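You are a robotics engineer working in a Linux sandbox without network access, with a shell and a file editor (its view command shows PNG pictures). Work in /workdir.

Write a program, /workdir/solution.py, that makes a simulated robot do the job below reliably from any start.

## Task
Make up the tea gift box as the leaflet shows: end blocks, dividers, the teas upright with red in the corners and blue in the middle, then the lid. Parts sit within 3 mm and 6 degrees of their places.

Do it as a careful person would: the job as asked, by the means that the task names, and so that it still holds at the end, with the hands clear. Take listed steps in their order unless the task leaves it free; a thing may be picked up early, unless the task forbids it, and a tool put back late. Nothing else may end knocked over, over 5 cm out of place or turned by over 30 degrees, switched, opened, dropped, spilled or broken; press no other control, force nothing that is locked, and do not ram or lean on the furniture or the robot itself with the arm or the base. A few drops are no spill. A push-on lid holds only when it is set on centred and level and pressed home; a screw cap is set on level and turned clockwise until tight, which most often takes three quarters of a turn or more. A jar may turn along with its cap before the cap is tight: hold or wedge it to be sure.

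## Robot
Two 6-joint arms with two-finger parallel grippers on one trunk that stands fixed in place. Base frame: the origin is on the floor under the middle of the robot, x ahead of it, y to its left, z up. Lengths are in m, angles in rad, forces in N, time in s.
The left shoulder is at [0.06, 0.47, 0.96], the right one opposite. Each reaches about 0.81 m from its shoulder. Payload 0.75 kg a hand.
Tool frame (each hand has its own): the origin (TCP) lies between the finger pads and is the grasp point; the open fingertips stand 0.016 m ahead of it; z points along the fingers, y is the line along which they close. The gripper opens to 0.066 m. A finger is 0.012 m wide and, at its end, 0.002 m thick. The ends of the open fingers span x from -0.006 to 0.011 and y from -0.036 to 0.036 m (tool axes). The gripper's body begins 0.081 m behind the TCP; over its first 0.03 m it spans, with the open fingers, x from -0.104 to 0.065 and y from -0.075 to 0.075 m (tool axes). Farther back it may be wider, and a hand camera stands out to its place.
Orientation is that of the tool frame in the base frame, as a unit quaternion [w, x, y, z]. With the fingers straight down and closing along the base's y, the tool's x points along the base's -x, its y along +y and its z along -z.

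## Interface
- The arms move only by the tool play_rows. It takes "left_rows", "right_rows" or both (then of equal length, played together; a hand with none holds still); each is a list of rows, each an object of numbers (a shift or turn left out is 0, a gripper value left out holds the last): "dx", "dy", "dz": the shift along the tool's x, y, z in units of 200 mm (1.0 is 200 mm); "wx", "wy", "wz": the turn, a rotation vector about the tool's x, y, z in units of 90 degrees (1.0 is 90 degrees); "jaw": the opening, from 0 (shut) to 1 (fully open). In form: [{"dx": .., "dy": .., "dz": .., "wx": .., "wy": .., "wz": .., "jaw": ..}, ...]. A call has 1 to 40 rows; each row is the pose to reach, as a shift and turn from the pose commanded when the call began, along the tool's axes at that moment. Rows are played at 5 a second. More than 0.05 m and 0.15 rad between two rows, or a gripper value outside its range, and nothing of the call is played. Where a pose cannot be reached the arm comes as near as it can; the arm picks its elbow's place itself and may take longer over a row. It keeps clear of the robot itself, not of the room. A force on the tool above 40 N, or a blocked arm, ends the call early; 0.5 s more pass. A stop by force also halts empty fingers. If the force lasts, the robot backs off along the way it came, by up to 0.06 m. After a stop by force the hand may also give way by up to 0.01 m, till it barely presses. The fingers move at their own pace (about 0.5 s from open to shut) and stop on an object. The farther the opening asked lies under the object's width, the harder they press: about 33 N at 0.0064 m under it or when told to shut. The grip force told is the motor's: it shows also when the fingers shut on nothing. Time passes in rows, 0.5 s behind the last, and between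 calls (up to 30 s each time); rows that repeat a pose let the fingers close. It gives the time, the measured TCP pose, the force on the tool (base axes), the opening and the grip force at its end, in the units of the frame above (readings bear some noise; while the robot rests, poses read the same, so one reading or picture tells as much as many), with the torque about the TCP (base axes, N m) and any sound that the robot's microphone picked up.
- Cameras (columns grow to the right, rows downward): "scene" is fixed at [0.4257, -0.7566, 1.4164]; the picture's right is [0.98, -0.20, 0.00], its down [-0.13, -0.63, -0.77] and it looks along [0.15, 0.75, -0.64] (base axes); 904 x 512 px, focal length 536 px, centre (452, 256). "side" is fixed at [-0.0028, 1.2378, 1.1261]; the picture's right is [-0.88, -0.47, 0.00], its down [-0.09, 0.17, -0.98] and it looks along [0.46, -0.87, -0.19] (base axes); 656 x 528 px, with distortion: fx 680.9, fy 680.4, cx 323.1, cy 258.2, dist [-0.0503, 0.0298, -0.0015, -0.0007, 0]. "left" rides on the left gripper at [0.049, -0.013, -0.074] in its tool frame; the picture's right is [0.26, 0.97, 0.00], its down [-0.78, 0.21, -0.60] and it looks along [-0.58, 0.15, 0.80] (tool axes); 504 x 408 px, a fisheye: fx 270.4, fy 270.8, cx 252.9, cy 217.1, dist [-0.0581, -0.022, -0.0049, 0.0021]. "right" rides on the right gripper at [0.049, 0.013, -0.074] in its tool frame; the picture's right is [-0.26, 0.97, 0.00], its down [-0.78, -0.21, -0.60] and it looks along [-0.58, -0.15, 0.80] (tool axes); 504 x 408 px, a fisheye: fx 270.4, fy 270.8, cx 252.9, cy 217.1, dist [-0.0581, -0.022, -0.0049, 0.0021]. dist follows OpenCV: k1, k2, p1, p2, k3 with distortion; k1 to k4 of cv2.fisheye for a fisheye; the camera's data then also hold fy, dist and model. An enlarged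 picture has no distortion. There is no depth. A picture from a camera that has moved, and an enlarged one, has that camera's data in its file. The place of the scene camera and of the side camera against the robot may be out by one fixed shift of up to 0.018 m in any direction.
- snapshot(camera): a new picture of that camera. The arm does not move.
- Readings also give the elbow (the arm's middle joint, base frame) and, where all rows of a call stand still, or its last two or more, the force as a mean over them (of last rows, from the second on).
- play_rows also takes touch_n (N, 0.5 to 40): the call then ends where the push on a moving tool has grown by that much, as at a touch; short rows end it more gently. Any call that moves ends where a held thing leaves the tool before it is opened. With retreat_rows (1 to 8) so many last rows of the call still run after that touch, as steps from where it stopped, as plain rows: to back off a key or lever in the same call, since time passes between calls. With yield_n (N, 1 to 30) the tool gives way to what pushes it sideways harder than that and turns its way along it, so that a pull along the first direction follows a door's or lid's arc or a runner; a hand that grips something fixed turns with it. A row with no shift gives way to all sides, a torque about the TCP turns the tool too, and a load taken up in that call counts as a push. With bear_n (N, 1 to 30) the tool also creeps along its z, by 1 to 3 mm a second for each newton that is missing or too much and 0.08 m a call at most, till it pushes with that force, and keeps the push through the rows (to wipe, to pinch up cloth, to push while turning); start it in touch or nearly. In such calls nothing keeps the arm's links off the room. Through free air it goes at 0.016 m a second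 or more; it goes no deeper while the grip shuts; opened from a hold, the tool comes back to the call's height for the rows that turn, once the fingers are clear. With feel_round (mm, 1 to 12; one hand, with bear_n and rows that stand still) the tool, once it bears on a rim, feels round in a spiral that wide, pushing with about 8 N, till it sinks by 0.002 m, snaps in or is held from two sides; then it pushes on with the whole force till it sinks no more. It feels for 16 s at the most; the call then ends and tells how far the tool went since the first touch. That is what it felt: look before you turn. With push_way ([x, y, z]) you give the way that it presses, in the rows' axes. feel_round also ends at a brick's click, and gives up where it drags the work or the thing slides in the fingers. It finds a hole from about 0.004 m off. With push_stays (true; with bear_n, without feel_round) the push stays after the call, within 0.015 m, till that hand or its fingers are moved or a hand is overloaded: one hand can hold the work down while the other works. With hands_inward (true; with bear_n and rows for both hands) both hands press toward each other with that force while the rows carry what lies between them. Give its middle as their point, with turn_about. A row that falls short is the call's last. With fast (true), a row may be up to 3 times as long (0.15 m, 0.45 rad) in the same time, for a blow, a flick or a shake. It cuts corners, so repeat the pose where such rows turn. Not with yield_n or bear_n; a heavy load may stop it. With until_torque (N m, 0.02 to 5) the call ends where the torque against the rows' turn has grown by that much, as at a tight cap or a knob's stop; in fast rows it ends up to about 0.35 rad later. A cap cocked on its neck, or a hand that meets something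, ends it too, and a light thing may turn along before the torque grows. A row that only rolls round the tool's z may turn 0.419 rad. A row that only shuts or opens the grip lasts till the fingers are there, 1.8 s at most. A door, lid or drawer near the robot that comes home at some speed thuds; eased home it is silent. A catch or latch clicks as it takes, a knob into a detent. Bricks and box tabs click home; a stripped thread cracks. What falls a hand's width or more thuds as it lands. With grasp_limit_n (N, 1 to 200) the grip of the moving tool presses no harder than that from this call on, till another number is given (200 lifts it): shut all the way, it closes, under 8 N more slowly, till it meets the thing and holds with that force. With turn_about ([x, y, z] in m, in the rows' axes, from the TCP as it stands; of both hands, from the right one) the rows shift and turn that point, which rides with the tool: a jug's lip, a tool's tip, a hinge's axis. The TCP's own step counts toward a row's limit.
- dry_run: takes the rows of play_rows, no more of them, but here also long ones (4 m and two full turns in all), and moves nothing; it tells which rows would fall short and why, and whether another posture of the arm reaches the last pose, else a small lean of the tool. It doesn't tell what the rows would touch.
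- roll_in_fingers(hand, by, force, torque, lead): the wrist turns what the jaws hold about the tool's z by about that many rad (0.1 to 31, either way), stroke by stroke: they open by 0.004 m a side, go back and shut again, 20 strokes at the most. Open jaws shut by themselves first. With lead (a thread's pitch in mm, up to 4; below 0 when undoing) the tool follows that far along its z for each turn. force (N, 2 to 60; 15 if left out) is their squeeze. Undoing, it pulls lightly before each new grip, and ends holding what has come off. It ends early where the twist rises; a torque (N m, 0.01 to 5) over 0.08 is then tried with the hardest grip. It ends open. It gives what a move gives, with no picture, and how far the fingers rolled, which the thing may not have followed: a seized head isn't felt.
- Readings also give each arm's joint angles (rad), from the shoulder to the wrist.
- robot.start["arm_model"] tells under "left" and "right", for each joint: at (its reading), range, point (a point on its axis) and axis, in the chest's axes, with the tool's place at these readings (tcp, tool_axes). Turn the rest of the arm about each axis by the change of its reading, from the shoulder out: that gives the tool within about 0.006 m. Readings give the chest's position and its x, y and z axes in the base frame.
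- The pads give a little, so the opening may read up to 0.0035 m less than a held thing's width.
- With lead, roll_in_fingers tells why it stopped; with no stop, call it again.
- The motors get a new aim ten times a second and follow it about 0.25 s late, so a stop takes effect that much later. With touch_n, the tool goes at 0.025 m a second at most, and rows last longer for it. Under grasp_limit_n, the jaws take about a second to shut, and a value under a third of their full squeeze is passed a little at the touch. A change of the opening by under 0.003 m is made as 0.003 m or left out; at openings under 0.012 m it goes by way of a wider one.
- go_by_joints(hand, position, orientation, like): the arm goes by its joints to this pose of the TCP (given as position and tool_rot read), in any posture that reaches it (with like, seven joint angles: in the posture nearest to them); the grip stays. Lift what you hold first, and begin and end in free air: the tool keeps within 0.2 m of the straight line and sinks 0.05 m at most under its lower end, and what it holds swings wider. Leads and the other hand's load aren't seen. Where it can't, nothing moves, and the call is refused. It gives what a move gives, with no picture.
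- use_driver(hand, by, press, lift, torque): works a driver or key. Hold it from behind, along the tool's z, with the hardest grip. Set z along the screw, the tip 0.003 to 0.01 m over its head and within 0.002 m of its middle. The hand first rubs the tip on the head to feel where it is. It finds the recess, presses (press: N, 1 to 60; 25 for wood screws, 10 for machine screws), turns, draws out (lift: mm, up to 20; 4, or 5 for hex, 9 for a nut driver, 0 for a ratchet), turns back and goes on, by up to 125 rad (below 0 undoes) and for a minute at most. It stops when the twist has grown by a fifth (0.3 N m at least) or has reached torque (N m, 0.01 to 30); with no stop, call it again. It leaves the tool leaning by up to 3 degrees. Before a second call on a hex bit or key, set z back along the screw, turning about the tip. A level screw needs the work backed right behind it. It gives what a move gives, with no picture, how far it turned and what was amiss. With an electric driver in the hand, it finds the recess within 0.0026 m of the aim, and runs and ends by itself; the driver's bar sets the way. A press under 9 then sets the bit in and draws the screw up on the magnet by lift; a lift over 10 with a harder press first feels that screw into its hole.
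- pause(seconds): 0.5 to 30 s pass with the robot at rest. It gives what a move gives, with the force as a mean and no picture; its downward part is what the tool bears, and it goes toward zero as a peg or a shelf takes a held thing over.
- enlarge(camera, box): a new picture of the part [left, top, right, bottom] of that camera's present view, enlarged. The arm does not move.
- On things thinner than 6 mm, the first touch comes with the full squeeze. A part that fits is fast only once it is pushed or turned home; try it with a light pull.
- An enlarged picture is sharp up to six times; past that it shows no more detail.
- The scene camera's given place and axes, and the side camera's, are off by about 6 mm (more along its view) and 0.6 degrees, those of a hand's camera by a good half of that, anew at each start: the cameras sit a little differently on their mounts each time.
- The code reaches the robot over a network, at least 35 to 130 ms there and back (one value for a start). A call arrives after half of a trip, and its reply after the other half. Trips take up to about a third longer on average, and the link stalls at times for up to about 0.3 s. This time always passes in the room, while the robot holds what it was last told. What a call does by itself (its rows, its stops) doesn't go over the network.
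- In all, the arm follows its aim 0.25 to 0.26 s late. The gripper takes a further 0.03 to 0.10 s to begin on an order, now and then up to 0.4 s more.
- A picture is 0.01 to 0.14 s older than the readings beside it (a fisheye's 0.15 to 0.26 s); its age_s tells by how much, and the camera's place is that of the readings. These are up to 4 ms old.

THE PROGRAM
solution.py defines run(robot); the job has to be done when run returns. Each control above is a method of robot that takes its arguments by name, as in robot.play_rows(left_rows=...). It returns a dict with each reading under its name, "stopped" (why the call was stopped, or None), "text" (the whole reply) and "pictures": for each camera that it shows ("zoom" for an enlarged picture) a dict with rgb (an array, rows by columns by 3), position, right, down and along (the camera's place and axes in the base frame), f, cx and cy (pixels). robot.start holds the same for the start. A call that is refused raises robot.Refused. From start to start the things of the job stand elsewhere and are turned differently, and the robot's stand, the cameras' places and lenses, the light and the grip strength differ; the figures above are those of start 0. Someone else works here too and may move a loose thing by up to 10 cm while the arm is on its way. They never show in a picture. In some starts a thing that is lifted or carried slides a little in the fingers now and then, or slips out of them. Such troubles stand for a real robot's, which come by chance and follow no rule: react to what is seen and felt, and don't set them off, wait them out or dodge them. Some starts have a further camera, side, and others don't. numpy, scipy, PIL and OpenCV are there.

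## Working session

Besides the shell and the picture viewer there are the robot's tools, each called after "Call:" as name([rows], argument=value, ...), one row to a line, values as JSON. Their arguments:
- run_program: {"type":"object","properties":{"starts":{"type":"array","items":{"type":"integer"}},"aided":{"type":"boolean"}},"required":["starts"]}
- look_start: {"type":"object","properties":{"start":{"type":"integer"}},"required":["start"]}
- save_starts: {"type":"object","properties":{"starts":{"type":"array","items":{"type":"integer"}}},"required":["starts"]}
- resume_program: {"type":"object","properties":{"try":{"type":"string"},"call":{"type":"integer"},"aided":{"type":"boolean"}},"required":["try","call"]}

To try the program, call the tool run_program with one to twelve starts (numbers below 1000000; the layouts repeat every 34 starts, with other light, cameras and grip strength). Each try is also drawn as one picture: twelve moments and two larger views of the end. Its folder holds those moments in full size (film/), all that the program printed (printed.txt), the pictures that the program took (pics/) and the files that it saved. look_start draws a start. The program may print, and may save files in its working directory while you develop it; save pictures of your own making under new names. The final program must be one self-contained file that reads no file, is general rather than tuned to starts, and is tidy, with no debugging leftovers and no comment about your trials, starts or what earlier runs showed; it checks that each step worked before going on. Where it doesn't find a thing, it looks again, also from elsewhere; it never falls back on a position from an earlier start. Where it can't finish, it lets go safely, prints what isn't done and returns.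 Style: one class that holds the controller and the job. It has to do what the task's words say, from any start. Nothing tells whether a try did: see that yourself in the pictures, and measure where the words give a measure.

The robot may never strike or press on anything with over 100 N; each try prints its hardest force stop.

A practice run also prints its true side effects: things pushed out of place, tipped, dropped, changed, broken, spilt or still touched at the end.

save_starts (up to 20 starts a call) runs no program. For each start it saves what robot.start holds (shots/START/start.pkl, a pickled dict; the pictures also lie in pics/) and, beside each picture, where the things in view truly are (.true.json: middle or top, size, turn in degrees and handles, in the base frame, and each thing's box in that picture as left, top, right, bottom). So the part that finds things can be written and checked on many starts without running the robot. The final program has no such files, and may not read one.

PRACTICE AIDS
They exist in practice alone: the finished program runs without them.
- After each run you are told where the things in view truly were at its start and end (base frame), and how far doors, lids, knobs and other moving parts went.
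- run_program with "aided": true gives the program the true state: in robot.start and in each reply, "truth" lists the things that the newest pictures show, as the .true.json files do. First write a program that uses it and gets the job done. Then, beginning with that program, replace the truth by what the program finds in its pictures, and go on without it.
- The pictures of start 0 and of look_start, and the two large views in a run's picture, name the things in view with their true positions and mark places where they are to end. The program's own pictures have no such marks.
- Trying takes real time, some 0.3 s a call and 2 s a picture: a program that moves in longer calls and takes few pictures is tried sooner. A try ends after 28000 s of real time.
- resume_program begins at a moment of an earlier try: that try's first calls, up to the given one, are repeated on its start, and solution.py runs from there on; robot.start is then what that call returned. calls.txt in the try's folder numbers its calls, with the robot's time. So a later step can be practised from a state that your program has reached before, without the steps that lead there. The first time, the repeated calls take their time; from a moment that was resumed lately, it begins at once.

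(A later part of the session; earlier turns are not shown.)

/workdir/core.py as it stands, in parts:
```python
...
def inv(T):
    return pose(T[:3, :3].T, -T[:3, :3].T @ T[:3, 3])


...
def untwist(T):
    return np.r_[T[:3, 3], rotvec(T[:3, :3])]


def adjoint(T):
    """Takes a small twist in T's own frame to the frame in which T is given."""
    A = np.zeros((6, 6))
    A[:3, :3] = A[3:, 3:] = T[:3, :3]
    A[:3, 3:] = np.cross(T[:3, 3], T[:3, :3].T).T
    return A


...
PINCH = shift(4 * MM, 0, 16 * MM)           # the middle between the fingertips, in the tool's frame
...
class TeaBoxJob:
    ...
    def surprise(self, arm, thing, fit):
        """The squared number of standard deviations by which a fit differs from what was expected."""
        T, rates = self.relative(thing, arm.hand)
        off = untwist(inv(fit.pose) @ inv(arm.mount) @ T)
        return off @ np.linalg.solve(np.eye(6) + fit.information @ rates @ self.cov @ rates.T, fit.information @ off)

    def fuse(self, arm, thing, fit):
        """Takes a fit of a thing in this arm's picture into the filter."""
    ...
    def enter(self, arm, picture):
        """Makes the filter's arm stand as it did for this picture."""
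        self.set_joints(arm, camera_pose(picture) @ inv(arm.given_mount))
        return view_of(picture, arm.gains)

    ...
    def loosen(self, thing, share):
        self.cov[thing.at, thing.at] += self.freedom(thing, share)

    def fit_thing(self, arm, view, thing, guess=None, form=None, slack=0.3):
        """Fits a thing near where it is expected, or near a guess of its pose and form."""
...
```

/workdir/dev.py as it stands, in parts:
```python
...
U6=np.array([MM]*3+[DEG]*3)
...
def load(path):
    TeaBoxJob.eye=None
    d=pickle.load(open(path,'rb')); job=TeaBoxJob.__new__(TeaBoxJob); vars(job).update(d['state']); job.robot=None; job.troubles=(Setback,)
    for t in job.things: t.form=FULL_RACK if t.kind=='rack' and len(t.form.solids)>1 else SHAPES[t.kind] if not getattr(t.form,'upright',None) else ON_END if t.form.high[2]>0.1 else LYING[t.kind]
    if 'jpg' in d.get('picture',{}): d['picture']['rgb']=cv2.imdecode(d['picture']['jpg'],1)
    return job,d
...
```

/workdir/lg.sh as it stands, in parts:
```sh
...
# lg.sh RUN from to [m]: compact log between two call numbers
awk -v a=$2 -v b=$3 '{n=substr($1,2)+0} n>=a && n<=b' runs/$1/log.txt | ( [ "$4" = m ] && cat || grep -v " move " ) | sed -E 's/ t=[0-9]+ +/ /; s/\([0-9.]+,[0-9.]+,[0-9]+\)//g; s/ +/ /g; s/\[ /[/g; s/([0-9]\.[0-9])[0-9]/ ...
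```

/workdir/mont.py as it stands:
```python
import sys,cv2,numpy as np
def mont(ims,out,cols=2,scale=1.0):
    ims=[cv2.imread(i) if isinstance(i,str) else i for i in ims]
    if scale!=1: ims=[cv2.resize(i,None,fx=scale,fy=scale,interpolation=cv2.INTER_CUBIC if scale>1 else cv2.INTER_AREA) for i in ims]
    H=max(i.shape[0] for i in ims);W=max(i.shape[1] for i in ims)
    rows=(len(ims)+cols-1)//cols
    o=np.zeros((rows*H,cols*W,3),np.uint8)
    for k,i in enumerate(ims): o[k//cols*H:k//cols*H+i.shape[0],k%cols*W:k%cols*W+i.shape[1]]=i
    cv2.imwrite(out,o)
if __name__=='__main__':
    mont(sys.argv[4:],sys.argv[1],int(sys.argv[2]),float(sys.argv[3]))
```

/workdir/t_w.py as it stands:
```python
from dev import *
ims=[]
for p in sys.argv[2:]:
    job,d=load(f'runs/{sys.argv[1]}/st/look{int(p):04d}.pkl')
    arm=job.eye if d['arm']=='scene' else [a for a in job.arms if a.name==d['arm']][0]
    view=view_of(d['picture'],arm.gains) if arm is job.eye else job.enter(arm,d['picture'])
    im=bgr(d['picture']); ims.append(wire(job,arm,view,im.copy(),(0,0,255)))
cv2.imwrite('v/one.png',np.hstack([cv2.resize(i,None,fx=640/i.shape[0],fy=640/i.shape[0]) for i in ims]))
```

```bash
cd /workdir; cat > t_x.py <<'E'
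from dev import *
run=sys.argv[1]
for n in map(int,sys.argv[2:]):
  for slack in (0.3,1.2):
    job,d=load(f'runs/{run}/st/look{n:04d}.pkl')
    arm=[a for a in job.arms if a.name==d['arm']][0]
    view=job.enter(arm,d['picture']); th=job.move.thing
    H=lambda: untwist(inv(job.grasp @ PINCH) @ inv(th.pose) @ PINCH) / U6
    h0=H()
    f=job.fit_thing(arm,view,th,slack=slack)
    s=job.surprise(arm,th,f)
    job.loosen(th,slack); job.fuse(arm,th,f)
    A=adjoint(inv(PINCH)@th.pose); C=A@job.cov[th.at,th.at]@A.T
    print(n,slack,h0,'->',H(),f'sup {f.support:.2f} share {f.share:.1f} surprise {s:.0f} sd',np.sqrt(np.diag(C))/U6)
E
python t_x.py 047_start176 381 385 389 399 408 416 423
```

```text
381 0.3 [-1.07  0.    0.71  0.   -0.03  0.  ] -> [-0.93  0.    0.76  0.21  1.03 -0.08] sup 0.97 share 3.5 surprise 1 sd [0.18 0.12 0.34 0.21 0.94 0.15]
381 1.2 [-1.07  0.    0.71  0.   -0.03  0.  ] -> [-0.79  0.04  1.17  0.21  1.57 -0.13] sup 0.97 share 3.5 surprise 2 sd [0.3  0.16 0.83 0.29 1.28 0.17]
385 0.3 [-1.82  0.03  1.12  0.41  0.5  -0.06] -> [-2.34  0.25  0.84  0.35  3.86 -0.16] sup 0.93 share 3.4 surprise 102 sd [0.17 0.09 0.3  0.15 0.79 0.11]
385 1.2 [-1.82  0.03  1.12  0.41  0.5  -0.06] -> [-1.9   0.24 -1.08  0.17  3.22 -0.23] sup 0.94 share 3.6 surprise 93 sd [0.28 0.17 0.94 0.28 1.22 0.15]
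389 0.3 [-2.34  0.25  0.83  0.32  3.87 -0.16] -> [-2.57  0.31  0.69  0.34  3.78 -0.21] sup 0.92 share 3.5 surprise 3 sd [0.13 0.08 0.32 0.14 0.64 0.1 ]
389 1.2 [-2.34  0.25  0.83  0.32  3.87 -0.16] -> [-2.74  0.31 -0.18  0.16  4.08 -0.3 ] sup 0.92 share 3.5 surprise 7 sd [0.21 0.18 0.91 0.29 1.26 0.16]
399 0.3 [-2.45  0.31  0.78  0.32  3.83 -0.2 ] -> [-2.51  0.34  0.57  0.32  3.57 -0.29] sup 0.96 share 3.5 surprise 0 sd [0.23 0.09 0.51 0.2  0.96 0.12]
399 1.2 [-2.45  0.31  0.78  0.32  3.83 -0.2 ] -> [-2.92  0.34 -0.08  0.36  2.53 -0.26] sup 0.97 share 3.4 surprise 2 sd [0.38 0.17 0.98 0.3  1.62 0.23]
408 0.3 [-2.68  0.35  0.35  0.34  3.29 -0.3 ] -> [-2.68  0.37  0.01  0.25  4.   -0.32] sup 0.99 share 2.7 surprise 0 sd [0.3  0.1  0.65 0.22 1.16 0.12]
408 1.2 [-2.68  0.35  0.35  0.34  3.29 -0.3 ] -> [-1.72  0.32 -1.73  0.24  1.5  -0.18] sup 0.96 share 2.9 surprise 6 sd [0.66 0.25 1.59 0.31 1.78 0.19]
416 0.3 [-2.87  0.36  0.06  0.72  5.24 -0.27] -> [-2.92  0.35  0.21  1.12  7.34 -0.23] sup 0.96 share 2.7 surprise 7 sd [0.75 0.09 0.61 0.17 1.3  0.11]
416 1.2 [-2.87  0.36  0.06  0.72  5.24 -0.27] -> [-2.68  0.28 -0.24  1.73  4.74 -0.04] sup 0.99 share 2.7 surprise 21 sd [0.73 0.25 1.83 0.3  2.04 0.21]
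423 0.3 [-2.93  0.37  0.25  1.05  6.73 -0.22] -> [-2.36  0.38  0.22  0.8   5.71 -0.27] sup 0.97 share 3.5 surprise 7 sd [0.2  0.08 0.52 0.16 1.01 0.09]
423 1.2 [-2.93  0.37  0.25  1.05  6.73 -0.22] -> [-2.43  0.37 -0.04  0.4   6.45 -0.35] sup 0.98 share 3.5 surprise 13 sd [0.24 0.17 0.85 0.29 1.32 0.16]
```

```bash
cd /workdir; python t_w.py 047_start169 392 411 419 449; python - <<'E'
import cv2
i=cv2.imread('/workdir/v/one.png'); cv2.imwrite('/workdir/v/one.png', cv2.resize(i,None,fx=.75,fy=.75,interpolation=cv2.INTER_AREA))
E
awk '{n=substr($1,2)+0} n>=340 && n<=423' runs/047_start169/log.txt | grep -v " move " | cut -c1-260
```

```text
#341 t=506    eye E: box(0.93,1.0,11) blo(0.98,1.0,6) blo(0.97,1.0,9) lon(0.95,1.0,6) | in hand [-20.06  -0.02   0.93   0.15  -0.65   0.22] seat [-0.17 -0.66 72.27 -0.05 -4.68  0.29]
#341 t=506    look l lon(0.82,1.0,3) box(0.82,1.0,6) blo!NO(0.05,0.6,3)* blo?(0.28,0.5,3)* lon(0.65,1.0,7)* yel(0.87,0.6,2) | in hand [-19.88   0.     0.93   0.08  -0.61   0.2 ] seat [-0.19 -0.76 71.98 -0.13 -4.51  0.23]
#347 t=518    eye E: box(0.98,1.0,10) blo(0.98,1.0,5) blo(0.95,1.0,8) lon(0.95,1.0,6) | in hand [-20.39  -0.01   0.93   0.18  -3.81   0.21] seat [-1.38  2.33 59.82  0.21 -1.95  0.36]
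#347 t=518    look l lon(0.84,1.0,3) box(0.83,1.0,6) blo?(0.09,0.8,3)* blo?(0.43,0.6,1)* lon(0.66,1.0,7)* yel(0.79,0.7,1)** | in hand [-20.47  -0.01   0.9    0.07  -3.96   0.23] seat [-1.18  2.25 59.71  0.1  -1.89  0.3 ]
#347 t=518 GATE long 67 BLOCKED calls 10
#351 t=520    eye E: box(0.99,1.0,10) blo(0.98,1.0,6) blo(0.98,1.0,9) lon(0.97,1.0,6) | in hand [-20.5   -0.     0.92   0.12  -4.2    0.24] seat [ 1.13 -1.06 72.53  0.11 -4.87  0.33]
#351 t=520    look l lon(0.84,1.0,3) box(0.88,1.0,6) blo!NO(0.29,0.6,3)* lon(0.65,1.0,7)* yel(0.94,0.8,3) | in hand [-20.45   0.     0.99   0.07  -4.35   0.2 ] seat [ 0.86 -0.95 72.5   0.02 -4.69  0.29]
#357 t=532    eye E: box(0.98,1.0,10) blo(0.98,1.0,5) blo(0.97,1.0,8) lon(0.97,1.0,5) | in hand [-20.4    0.02   1.38   0.16  -4.41   0.15] seat [ 0.13 -0.79 54.91  0.02 -4.9  -0.2 ]
#357 t=532    look l lon(0.84,1.0,3) box(0.86,1.0,6) blo?(0.37,0.5,2)* lon(0.61,1.0,6)* yel(0.83,0.6,2) | in hand [-20.38   0.06   1.33   0.1   -4.51   0.12] seat [-0.07 -0.69 54.91 -0.13 -4.74 -0.24]
#357 t=532 GATE long 67 ok calls 10
#361 t=535    eye E: box(0.99,1.0,9) blo(0.98,1.0,5) blo(0.98,1.0,8) lon(0.95,1.0,6) | in hand [-20.35   0.06   1.41   0.14  -4.46   0.13] seat [-0.37 -0.13 59.31 -0.09 -5.28  0.23]
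#361 t=535    look l lon(0.84,1.0,3) box(0.85,1.0,6) blo?(0.41,0.6,1)* lon(0.65,1.0,7)* yel(0.85,0.7,2) | in hand [-20.42   0.07   1.33   0.1   -4.48   0.12] seat [-0.07 -0.34 58.88 -0.13 -5.21  0.19]
#365 t=545    eye E: box(0.96,1.0,10) blo(0.99,1.0,5) blo(0.91,1.0,7) lon(0.96,1.0,5) | in hand [-19.93   0.08   1.73   0.23  -1.81   0.1 ] seat [ 1.33  0.13 45.94  0.33 -8.1   0.57]
#365 t=545    look l lon(0.64,1.0,3)** box(0.87,0.9,6) blo?(0.02,1.0,1)* blo?(0.30,0.6,1)* lon!NO(0.49,1.0,6)* yel(0.80,0.7,1)** | in hand [-20.21   0.16   1.7    0.18  -1.89   0.17] seat [ 1.61  0.07 45.47  0.27 -8.06  0.63]
#365 t=545 GATE long 54 BLOCKED calls 8
#369 t=548    eye E: box(0.98,1.0,10) blo(0.98,1.0,5) blo(0.96,1.0,8) lon(0.95,1.0,6) | in hand [-20.2    0.16   1.7    0.18  -1.78   0.17] seat [-1.41 -1.02 58.35  0.08 -4.94  0.26]
#369 t=548    look l lon(0.80,1.0,3) box(0.82,1.0,6) blo?(0.02,0.8,2)* blo?(0.29,0.5,2)* lon(0.61,1.0,7)* | in hand [-20.03   0.15   1.68   0.15  -1.89   0.13] seat [-1.85 -0.8  58.7  -0.03 -4.86  0.25]
#373 t=558    eye E: box(0.95,1.0,10) blo(0.99,1.0,5) blo(0.91,1.0,7) lon(0.97,1.0,5) | in hand [-19.65   0.16   2.05   0.19  -2.04   0.16] seat [-1.54 -0.41 43.3  -0.17 -4.62 -0.35]
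#373 t=558    look l lon(0.66,1.0,4)** box(0.87,0.9,5) blo?(0.52,1.0,2)* blo?(0.47,0.8,1)* lon!NO(0.47,1.0,6)* | in hand [-19.71   0.13   1.49   0.08  -2.03   0.12] seat [-0.61 -1.13 42.25 -0.35 -4.65 -0.3 ]
#373 t=558 GATE long 54 ok calls 8
#377 t=562    eye E: box(0.97,1.0,10) blo(0.97,1.0,5) blo(0.91,1.0,7) lon(0.95,1.0,5) | in hand [-20.     0.11   1.38   0.11  -1.84   0.14] seat [-0.44 -0.36 27.77  0.16 -0.04 -0.08]
#377 t=562    look l lon(0.77,1.0,3) box(0.89,0.9,5) blo?(0.74,1.0,1)* lon?(0.58,1.0,6)* | in hand [-19.83   0.06   1.05  -0.02  -1.92   0.12] seat [-0.31 -0.64 27.67  0.01 -0.01 -0.1 ]
#381 t=565    eye E: box(0.96,1.0,10) blo(0.96,1.0,5) blo(0.96,1.0,6) lon(0.91,1.0,4) | in hand [-20.24   0.05   0.88  -0.    -1.97   0.12] seat [-0.61 -0.54 12.67 -0.12 -0.07 -0.1 ]
#381 t=565    look l lon(0.76,1.0,3) box(0.95,1.0,4) blo(0.89,1.0,1) lon!NO(0.54,1.0,5)* | in hand [-19.47   0.03   0.74  -0.01  -2.03   0.11] seat [-1.71 -0.76 12.74 -0.14 -0.03 -0.08]
#385 t=568    eye E: box(0.98,1.0,9) blo(0.97,1.0,5) blo(0.99,1.0,4) lon(0.86,1.0,4) | in hand [-19.54   0.02   0.68   0.01  -1.95   0.11] seat [ 1.56 -0.59  1.19 -0.03 -0.27  0.03]
#385 t=568    look l lon(0.74,1.0,3)* box(0.96,1.0,3) lon!NO(0.49,1.0,5)* | in hand [-19.28  -0.     0.52   0.01  -2.14   0.1 ] seat [ 1.64 -0.68  1.03  0.06 -0.16 -0.05]
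#385 t=568 SINK long 5 ok
#386 t=569    jaws l 16 -> 15.8 0.1
#392 t=574    eye E: box(0.95,1.0,11) blo(0.98,1.0,6) blo(0.97,1.0,9) lon(0.84,1.0,6) lon(0.90,1.0,6) 
#392 t=574    look l box(0.69,0.9,8)** blo!NO(0.36,0.0,8)* blo!NO(0.48,0.8,9)* lon(0.77,1.0,7) lon(0.78,1.0,7) rac(0.95,1.0,1) lid(1.00,0.9,4) 
#392 t=574 VIEW blo [ 0.1 -0.   1.8 -0.3 -1.5 -0.5] | blo [ 1.5 -1.4  1.8 -0.1 -0.4 -0.3] | lon [ 1.4 -0.1  0.7  0.5 -0.1  0.4] | lon [ 1.8  0.4 -0.4  0.4  0.   0.4]
#392 t=574 DONE long [ 1.81  0.37 -0.45  0.4   0.03  0.4 ]
#392 t=574 STEP 4
#392 t=574 MOVE cross left place 5 cost 0.2 tilt 0 [0.33 0.34]
#395 t=585    look l cro(0.97,1.0,5) rac(1.00,1.0,2) cro(0.97,1.0,4) lid(0.96,0.9,2) 
#398 t=587    look l cro(0.90,1.0,5) rac(1.00,1.0,2) cro(1.00,1.0,3) 
#400 t=589    jaws l 0 -> 1.8 32.5
#403 t=591    look l cro(0.78,1.0,4) rac(1.00,1.0,3) cro(0.97,1.0,4) | in hand [ 0.05  0.12  0.39  0.42 -0.04 -0.09] seat [-130.07 -145.76   78.44    2.29   -0.8    34.4 ]
#407 t=595    eye E: box(0.94,1.0,9) cro?(0.61,1.0,9)** | in hand [ 0.05  0.12  0.39  0.42 -0.04 -0.09] seat [ 1.67 -4.29 74.81 -0.63 -0.05 -0.75]
#407 t=595    look l box(0.83,0.9,3) cro(0.87,1.0,4) blo!NO(0.10,0.3,8)* lon(0.66,1.0,6)* lon(0.71,1.0,4)* | in hand [ 1.27  0.12  0.2   0.17  1.98 -0.22] seat [ 4.94 -3.4  74.64 -0.95 -1.91 -0.76]
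#411 t=598    eye E: box(0.89,0.9,9) lon(0.68,1.0,4)* lon?(0.51,1.0,2)* cro?(0.62,1.0,8)** | in hand [ 1.27  0.12  0.2   0.17  1.98 -0.22] seat [-0.47 -1.2  45.95 -0.12 -0.26 -0.02]
#411 t=598    look l cro(0.93,1.0,4) box(0.78,0.9,3)** lon(0.59,1.0,6)* lon!NO(0.44,1.0,4)* blo!NO(0.02,0.2,8)* blo!NO(0.22,0.7,5)* | in hand [ 2.1   0.07  0.07  0.08  1.38 -0.19] seat [ 0.17  0.43 45.41 -0.16  0.44  0.01]
#419 t=604    eye E: box(0.87,0.9,9) lon(0.64,1.0,4)* lon?(0.38,1.0,1)* cro(0.64,1.0,8)** | in hand [ -3.23  -0.47 -21.68  -3.14  -0.15  -1.06] seat [-7.   -3.96  7.91 -3.43  1.63 -1.14]
#419 t=604    look l cro(0.76,1.0,4) box(0.71,0.9,3)** lon(0.62,1.0,5)* lon?(0.34,1.0,2)* blo!NO(0.08,0.4,7)* blo!NO(0.17,0.8,2)* | in hand [ -4.75  -3.23 -20.52  -1.97   1.93  -0.97] seat [-6.5  -1.54  8.19 -2.32 -0.47 -1.04]
#419 t=604 GATE cross 40 ok calls 12
#423 t=607    eye E: box(0.89,1.0,9) lon(0.82,1.0,4) lon(0.81,1.0,3) cro(0.62,1.0,8)** | in hand [ -4.54  -3.82 -23.81  -2.37  -0.1   -1.03] seat [-2.09 -0.31 27.64 -0.62  2.14  0.02]
#423 t=607    look l cro(0.77,1.0,4) box(0.81,0.9,3)** lon(0.70,1.0,6)* lon!NO(0.53,1.0,4)* blo!NO(0.11,0.3,7)* blo!NO(0.35,0.8,6)* | in hand [ -4.24  -3.92 -23.68  -2.38   1.43  -0.79] seat [-0.71  0.52 27.01 -0.49  0.6   0.01]
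```

View /workdir/v/one.png

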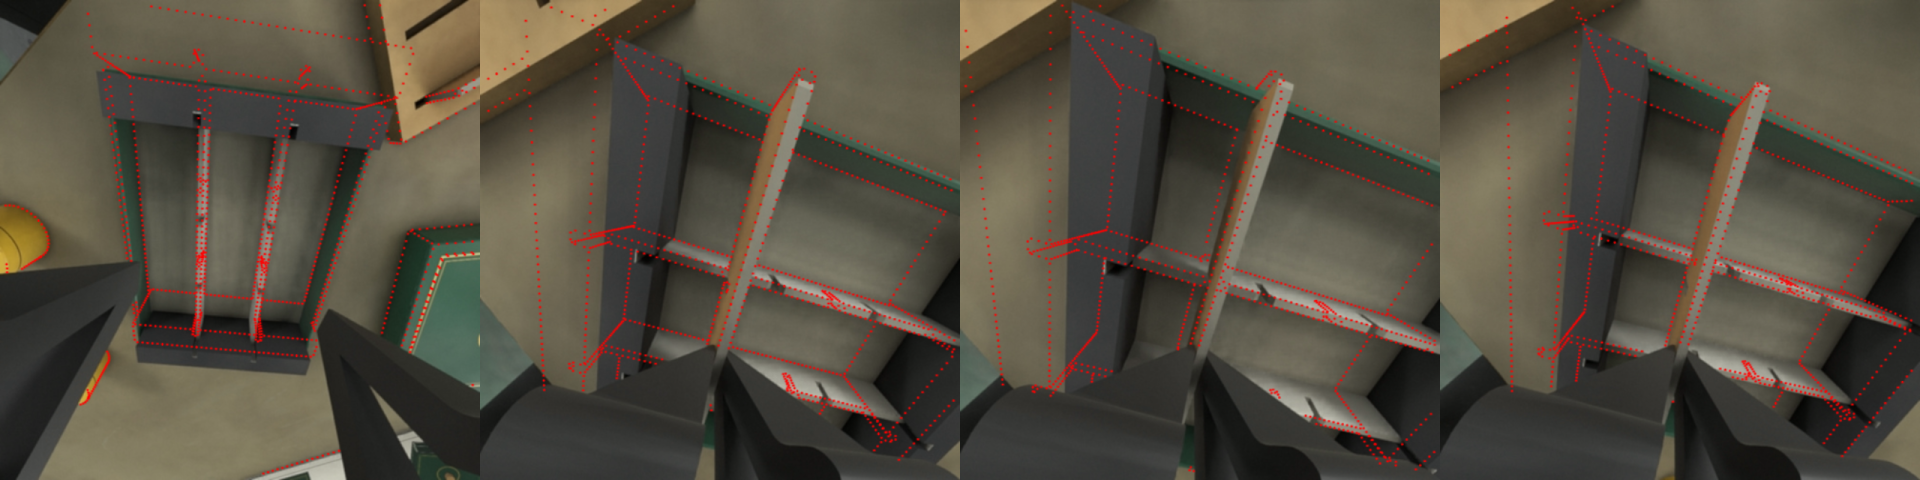

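```bash
cd /workdir; awk '{n=substr($1,2)+0} n<=340' runs/047_start169/log.txt | grep -v " move " | grep -E "MOVE|DRAG|SETBACK|SNUG|look l|NOTE|VIEW|SURVEY" | sed -E 's/ t=[0-9]+ +/ /; s/ +/ /g; s/\[ /[/g' | cut -c1-210 | tail -75
```

```text
#16 look l box(0.98,1.0,18) 
#16 look l lid(1.00,0.9,11) box(0.97,1.0,17) blo(0.88,0.9,12) blo(0.89,0.9,12) 
#16 look l lid(0.97,0.9,16) box(0.99,1.0,4) 
#16 look l lid(1.00,0.9,21) box(0.98,1.0,4) 
#16 look l rac(0.81,1.0,7) lid(1.00,0.9,19) box(0.98,1.0,18) blo(0.90,0.9,12) blo(0.89,0.9,12) 
#16 look l lid(1.00,0.9,11) box(0.96,1.0,17) blo(0.88,0.9,12) blo(0.89,0.9,12) yel(0.99,1.0,3) yel(0.99,1.0,4) red(1.00,1.7,10) 
#16 look l lid(0.97,0.9,16) 
#16 look l rac(0.87,1.0,20) lid(0.99,0.9,21) box(0.98,1.0,4) 
#16 look l rac(0.79,1.0,7) lid(1.00,0.9,19) box(0.98,1.0,18) blo(0.90,0.9,12) blo(0.89,0.9,12) yel(1.00,1.0,8) yel(0.99,1.0,7) red(0.99,1.7,8) yel(0.99,1.0,7) red(0.99,1.7,10) 
#16 look l lid(1.00,0.9,11) box(0.97,1.0,17) blo(0.88,0.9,12) blo(0.88,0.9,12) yel(0.99,1.0,3) yel(0.99,1.0,4) red(1.00,1.7,10) 
#16 look l lid(0.97,0.9,16) 
#16 look l rac(0.87,1.0,20) lid(0.99,0.9,21) box(0.98,1.0,4) 
#16 SURVEY right 5 
#35 look l rac(0.84,1.0,20) lid(1.00,0.9,20) box(0.99,0.9,7) 
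#38 look l blo(0.87,1.0,12) box(0.97,1.0,5) blo(0.87,1.0,10) yel(0.97,0.9,6) 
#44 DRAG [0.54 0.06] 97.31525182674874 -> [0.41 0.11] -179.68403883808224
#49 look l box(0.99,1.0,10) blo(0.98,0.9,4) 
#53 look l box(0.97,1.0,9) blo(0.99,0.9,2) 
#61 look l box(0.98,1.0,10) yel(0.97,1.0,3) yel(0.98,1.0,4) 
#61 DRAGGED [-0.95 0.33 0. 0. 0. -0.21]
#61 MOVE block right place 1 cost 3.0 tilt 28 [0.6 -0.16]
#106 VIEW blo [-0.6 -0.9 0.8 0.3 0.3 -0.1]
#106 MOVE lid left place None cost 4.1 tilt 14 [0.56 0.29]
#110 look l lid(0.93,0.9,12) blo(0.95,0.9,2) 
#113 look l lid(0.95,0.9,10) blo(0.99,0.9,1) 
#118 look l lid(0.99,0.9,6) | in hand [2. -0.19 2.72 0.25 0.14 -0.12]
#121 look l lid(0.98,1.0,6) | in hand [1.97 -0.19 2.73 0.24 0.22 -0.12]
#124 look l lid(0.98,1.0,6) | in hand [1.96 -0.2 2.74 0.23 0.27 -0.12]
#129 look l lid(0.96,0.9,10) 
#129 DRAG [0.41 0.11] 179.54859042834667 -> [0.5 0.07] -28.327444012994615
#134 look l box(0.98,1.0,7) blo?(0.98,0.9,1) 
#138 look l box(0.98,1.0,7) 
#146 look l box(0.99,1.0,7) lid(1.00,0.9,2) 
#146 DRAGGED [1.86 0.61 0. 0. 0. -0.67]
#146 MOVE block right place 0 cost 5.4 tilt 42 [0.63 -0.08]
#191 VIEW blo [0.7 -0.5 0.4 0.1 0.2 -0.6] | blo [-1. 0.5 0.1 0.2 -0.1 0.1]
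#191 DRAG [0.5 0.07] -28.81299708822129 -> [0.39 0.12] -39.54876224307698
#196 look l box(0.99,1.0,6) blo(0.94,1.0,4) lid(0.96,0.9,5) 
#200 look l box(0.98,1.0,6) blo(0.89,1.0,2) lid(1.00,0.9,3) 
#208 look l box(0.81,1.0,6)** blo(0.94,1.0,3) rac(0.99,1.0,2) 
#208 DRAGGED [1.95 3.05 0. 0. 0. 0.91]
#208 MOVE long left place 2 cost 0.0 tilt 0 [0.3 0.34]
#211 look l lon(0.90,1.0,5) rac(1.00,1.0,2) cro(0.78,1.0,4) lon(0.96,1.0,5) 
#214 look l lon(0.90,1.0,5) rac(1.00,1.0,1) cro(0.80,1.0,4) 
#219 look l lon(0.98,1.0,4) rac(1.00,1.0,2) cro(0.85,1.0,4) | in hand [-0.12 -0.1 -0.01 -0.15 -0.07 0.06] seat [-211.25 85.71 75.67 0.46 -0.46 -54.48]
#223 look l box(0.93,1.0,7) lon(0.91,1.0,4) blo(0.96,1.0,8) blo(0.93,1.0,2) | in hand [-0.14 -0.15 -0.11 -0.08 -0.4 0.14] seat [-2.62 -1.26 74.09 0.02 0.73 0.12]
#227 look l lon(0.93,1.0,4) box(0.93,1.0,6) blo(0.92,1.0,7) blo(0.96,1.0,3) lid(0.99,0.9,4) | in hand [-0.15 -0.15 -0.15 -0.06 -0.52 0.15] seat [-0.99 -0.01 70.94 0.14 -4.49 0.12]
#233 look l lon(0.90,1.0,4) box(0.94,1.0,5) blo(0.93,1.0,6)* blo(0.97,1.0,2) lid(0.99,0.9,4) | in hand [-0.2 -0.11 -0.11 -0.1 -0.64 0.18] seat [-1.9 0.42 55.21 0.7 -4.68 0.22]
#237 look l lon(0.89,1.0,4) box(0.92,1.0,6) blo!NO(0.24,0.5,4)* lid(0.98,0.9,4) | in hand [-0.17 -0.11 0.06 -0.02 -0.41 0.15] seat [-13.6 -1.36 58.46 0.36 -5.03 -0.09]
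#243 look l lon(0.90,1.0,4) box(0.91,1.0,5) blo!NO(0.06,0.7,5)* blo(0.79,1.0,2)* lid(0.98,0.9,3) | in hand [0.02 -0.12 0.23 0.14 2.86 0.19] seat [6.39 -0.38 47.14 0.5 -8.65 -0.25]
#247 look l lon(0.90,1.0,4) box(0.95,1.0,5) blo!NO(0.54,0.9,5)* blo(0.80,1.0,2)* lid(0.98,0.9,3) | in hand [0.04 -0.12 0.31 0.07 3.03 0.16] seat [-1.06 -1.03 56.82 -0.31 -5.14 -0.11]
#251 look l lon(0.89,1.0,3) box(0.96,1.0,5) blo?(0.65,0.9,4)* blo(0.88,1.0,2) lid(0.97,0.9,3) | in hand [0.27 -0.14 0.11 0.05 5.68 0.06] seat [3.5 0.07 46.74 0.29 -8.21 -0.47]
#255 look l lon(0.92,1.0,3) box(0.95,1.0,5) blo!NO(0.35,0.7,3)* blo(0.86,1.0,1) lid(0.98,0.9,4) | in hand [0.3 -0.17 0.07 0.03 5.77 0.13] seat [-1.46 -1.05 58.06 0.21 -4.95 0.03]
#259 look l lon(0.91,1.0,3) box(0.97,1.0,4) blo!NO(0.51,1.0,3)* blo(0.94,1.0,1) lid(0.97,0.9,3) | in hand [0.5 -0.25 0.42 0.24 8.26 0.16] seat [0.28 0.15 47.51 0.14 -7.97 1.1 ]
#263 look l lon(0.94,1.0,3) box(0.98,1.0,5) blo!NO(0.48,0.9,4)* blo(0.94,1.0,1) lid(0.98,0.9,3) | in hand [0.53 -0.22 0.48 0.15 8.48 0.19] seat [-1.91 -0.3 58.48 0.24 -5.18 0.41]
#267 look l lon(0.86,1.0,3) box(0.98,1.0,4) blo!NO(0.49,1.0,5)* blo(0.94,1.0,1) lid(0.98,0.9,2) | in hand [0.91 -0.14 0.65 0. 13.03 0.18] seat [-1.07 -1.82 46.48 -0.28 -9.71 -0.73]
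#271 look l lon(0.87,1.0,4)** box(0.98,1.0,5) blo!NO(0.45,0.9,6)* blo(0.96,1.0,1) lid(0.97,0.9,3) | in hand [-3.78 -0.22 0.15 -0.51 19.41 -0.66] seat [-3.79 -0.79 57.49 -0.77 -11.37 -0.48]
#277 look l lon(0.78,1.0,4) box(1.00,1.0,3) blo(0.97,1.0,8) lid(0.98,0.9,3) | in hand [-1.65 -0.16 -0.8 -0.5 27.68 -0.54] seat [6.08 -1.34 43.32 0.65 -13.43 -1.65]
#281 look l lon(0.86,1.0,4) box(0.99,1.0,5) blo(0.98,1.0,10) lid(0.93,0.9,3) rac(1.00,1.0,3) lon(0.99,1.0,1) | in hand [-0.87 -0.25 -1.29 -0.49 26.32 -0.29] seat [-1.48 1.31 56.69 0.16 -3.42 0.82]
#285 look l lon(0.76,1.0,4) box(1.00,1.0,3) blo(0.94,1.0,9)* lid(0.95,0.9,3) rac(1.00,1.0,2) | in hand [-1.22 -0.35 -1.84 -0.62 26.25 -0.15] seat [-2.08 -0.07 39.08 0.68 -4.34 -0.42]
#289 look l lon(0.76,1.0,4) box(0.99,1.0,3) blo(0.95,1.0,9) rac(0.95,1.0,2) | in hand [-1.24 -0.38 -2.17 -0.5 26.09 -0.2 ] seat [-0.85 0.16 26.07 -0.1 0.6 0.02]
#293 look l lon(0.88,1.0,3) box(0.99,1.0,3) blo(0.93,1.0,8) rac?(1.00,1.0,1) | in hand [0.67 -0.38 -2.91 -0.51 23.63 -0.1 ] seat [-0.11 0.35 10.07 -0.04 2.64 0.16]
#297 look l lon(0.92,1.0,3) box(0.88,1.0,2)* blo(0.94,1.0,6) | in hand [1.01 -0.39 -2.63 -0.42 25.4 -0.1 ] seat [1.64 0.76 2.37 0.11 -2.38 0.01]
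#304 look l box(0.93,1.0,7) blo(0.91,1.0,8) blo(0.91,1.0,11) lon(0.89,1.0,7) 
#304 VIEW blo [-7.9 0.9 1.5 0.8 0.1 -0.2] | blo [7.3 -0.7 0.6 -0.4 0.1 -0. ] | lon [-0.4 1.1 0.4 -0.1 -0. 0. ]
#304 SNUG 1
#308 look l box(0.96,1.0,6)* blo(0.98,1.0,5)* lon(0.96,1.0,5) 
#312 look l box(0.94,1.0,5) blo(0.98,1.0,5) lon(0.74,1.0,2) 
#322 look l box(0.84,1.0,8) blo(0.97,1.0,10)* blo(0.96,1.0,10) lon(0.96,1.0,7) 
#322 VIEW blo [-1.2 0.6 1.4 0.2 0.3 -0.1] | blo [0.6 -0.6 0.6 -0. 0. 0.1] | lon [0.4 1.4 0.5 0.2 -0.2 0.2]
#322 MOVE long left place 3 cost 0.1 tilt 0 [0.36 0.33]
#325 look l lon(0.97,1.0,5) rac(1.00,1.0,3) cro(0.92,1.0,3) cro(0.96,1.0,4) 
#328 look l lon(0.96,1.0,6) rac(1.00,1.0,2) cro(0.98,1.0,3) 
#333 look l lon(0.97,1.0,4) rac(1.00,1.0,4) cro(0.93,1.0,4) | in hand [-0.73 0.17 0.63 0.11 -0.56 -0.13] seat [-163.3 169.04 76.51 1.22 -0.19 -55.84]
#337 look l box(0.84,0.9,7) lon(0.83,1.0,3) blo?(0.70,0.7,2)* lon(0.64,1.0,7)* blo?(0.43,0.5,2)* | in hand [-19.95 0.02 0.86 0.09 -0.58 0.15] seat [2.62 -2.13 75.06 0.03 0.11 0.11]
```

```bash
cd /workdir; awk '{n=substr($1,2)+0} n>=322 && n<=341' runs/047_start169/log.txt | sed -E 's/ t=[0-9]+ +/ /; s/ +/ /g; s/\[ /[/g' | cut -c1-230; python t_w.py 047_start169 333 336 337 341; python - <<'E'
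import cv2
i=cv2.imread('/workdir/v/one.png'); cv2.imwrite('/workdir/v/one.png', cv2.resize(i,None,fx=.8,fy=.8,interpolation=cv2.INTER_AREA))
E
```

```text
#322 eye E: box(0.80,1.0,9)** blo!NO(0.28,0.6,8)* blo!NO(0.23,0.7,8)* lon(0.62,1.0,6)* 
#322 look l box(0.84,1.0,8) blo(0.97,1.0,10)* blo(0.96,1.0,10) lon(0.96,1.0,7) 
#322 VIEW blo [-1.2 0.6 1.4 0.2 0.3 -0.1] | blo [0.6 -0.6 0.6 -0. 0. 0.1] | lon [0.4 1.4 0.5 0.2 -0.2 0.2]
#322 MOVE long left place 3 cost 0.1 tilt 0 [0.36 0.33]
#323 move l 30 L0.2 miss [0.68 -1.54 0.83] F [9.1, -4.8, -4.9] 
#325 look l lon(0.97,1.0,5) rac(1.00,1.0,3) cro(0.92,1.0,3) cro(0.96,1.0,4) 
#326 move l 1 L0.7 miss [1.3 -0.47 2.08] F [0.6, -1.0, 5.1] 
#328 look l lon(0.96,1.0,6) rac(1.00,1.0,2) cro(0.98,1.0,3) 
#329 move l 1 L0.6 miss [-0.02 0.35 0.59] F [0.6, -0.5, 5.3] 
#330 jaws l 0 -> 1.8 32.9
#331 move l 3 L0.35 miss [0.02 0.41 -0.3 ] F [1.3, -0.1, -8.7] 
#333 look l lon(0.97,1.0,4) rac(1.00,1.0,4) cro(0.93,1.0,4) | in hand [-0.73 0.17 0.63 0.11 -0.56 -0.13] seat [-163.3 169.04 76.51 1.22 -0.19 -55.84]
#334 move l 16 L0.2 miss [-1.74 0.08 -1.7 ] F [-6.6, 7.4, 2.0] 
#337 eye E: box(0.76,0.8,13)** lon(0.96,1.0,6)** | in hand [-19.36 0.08 1.58 0.38 -0.31 0.05] seat [1.4 -1.54 75.91 0.32 0.18 0.08]
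#337 look l box(0.84,0.9,7) lon(0.83,1.0,3) blo?(0.70,0.7,2)* lon(0.64,1.0,7)* blo?(0.43,0.5,2)* | in hand [-19.95 0.02 0.86 0.09 -0.58 0.15] seat [2.62 -2.13 75.06 0.03 0.11 0.11]
#338 move l 1 L0.35 miss [0.2 0.39 -0.48] F [11.7, -13.3, -4.1] 
#341 eye E: box(0.93,1.0,11) blo(0.98,1.0,6) blo(0.97,1.0,9) lon(0.95,1.0,6) | in hand [-20.06 -0.02 0.93 0.15 -0.65 0.22] seat [-0.17 -0.66 72.27 -0.05 -4.68 0.29]
#341 look l lon(0.82,1.0,3) box(0.82,1.0,6) blo!NO(0.05,0.6,3)* blo?(0.28,0.5,3)* lon(0.65,1.0,7)* yel(0.87,0.6,2) | in hand [-19.88 0. 0.93 0.08 -0.61 0.2 ] seat [-0.19 -0.76 71.98 -0.13 -4.51 0.23]
```

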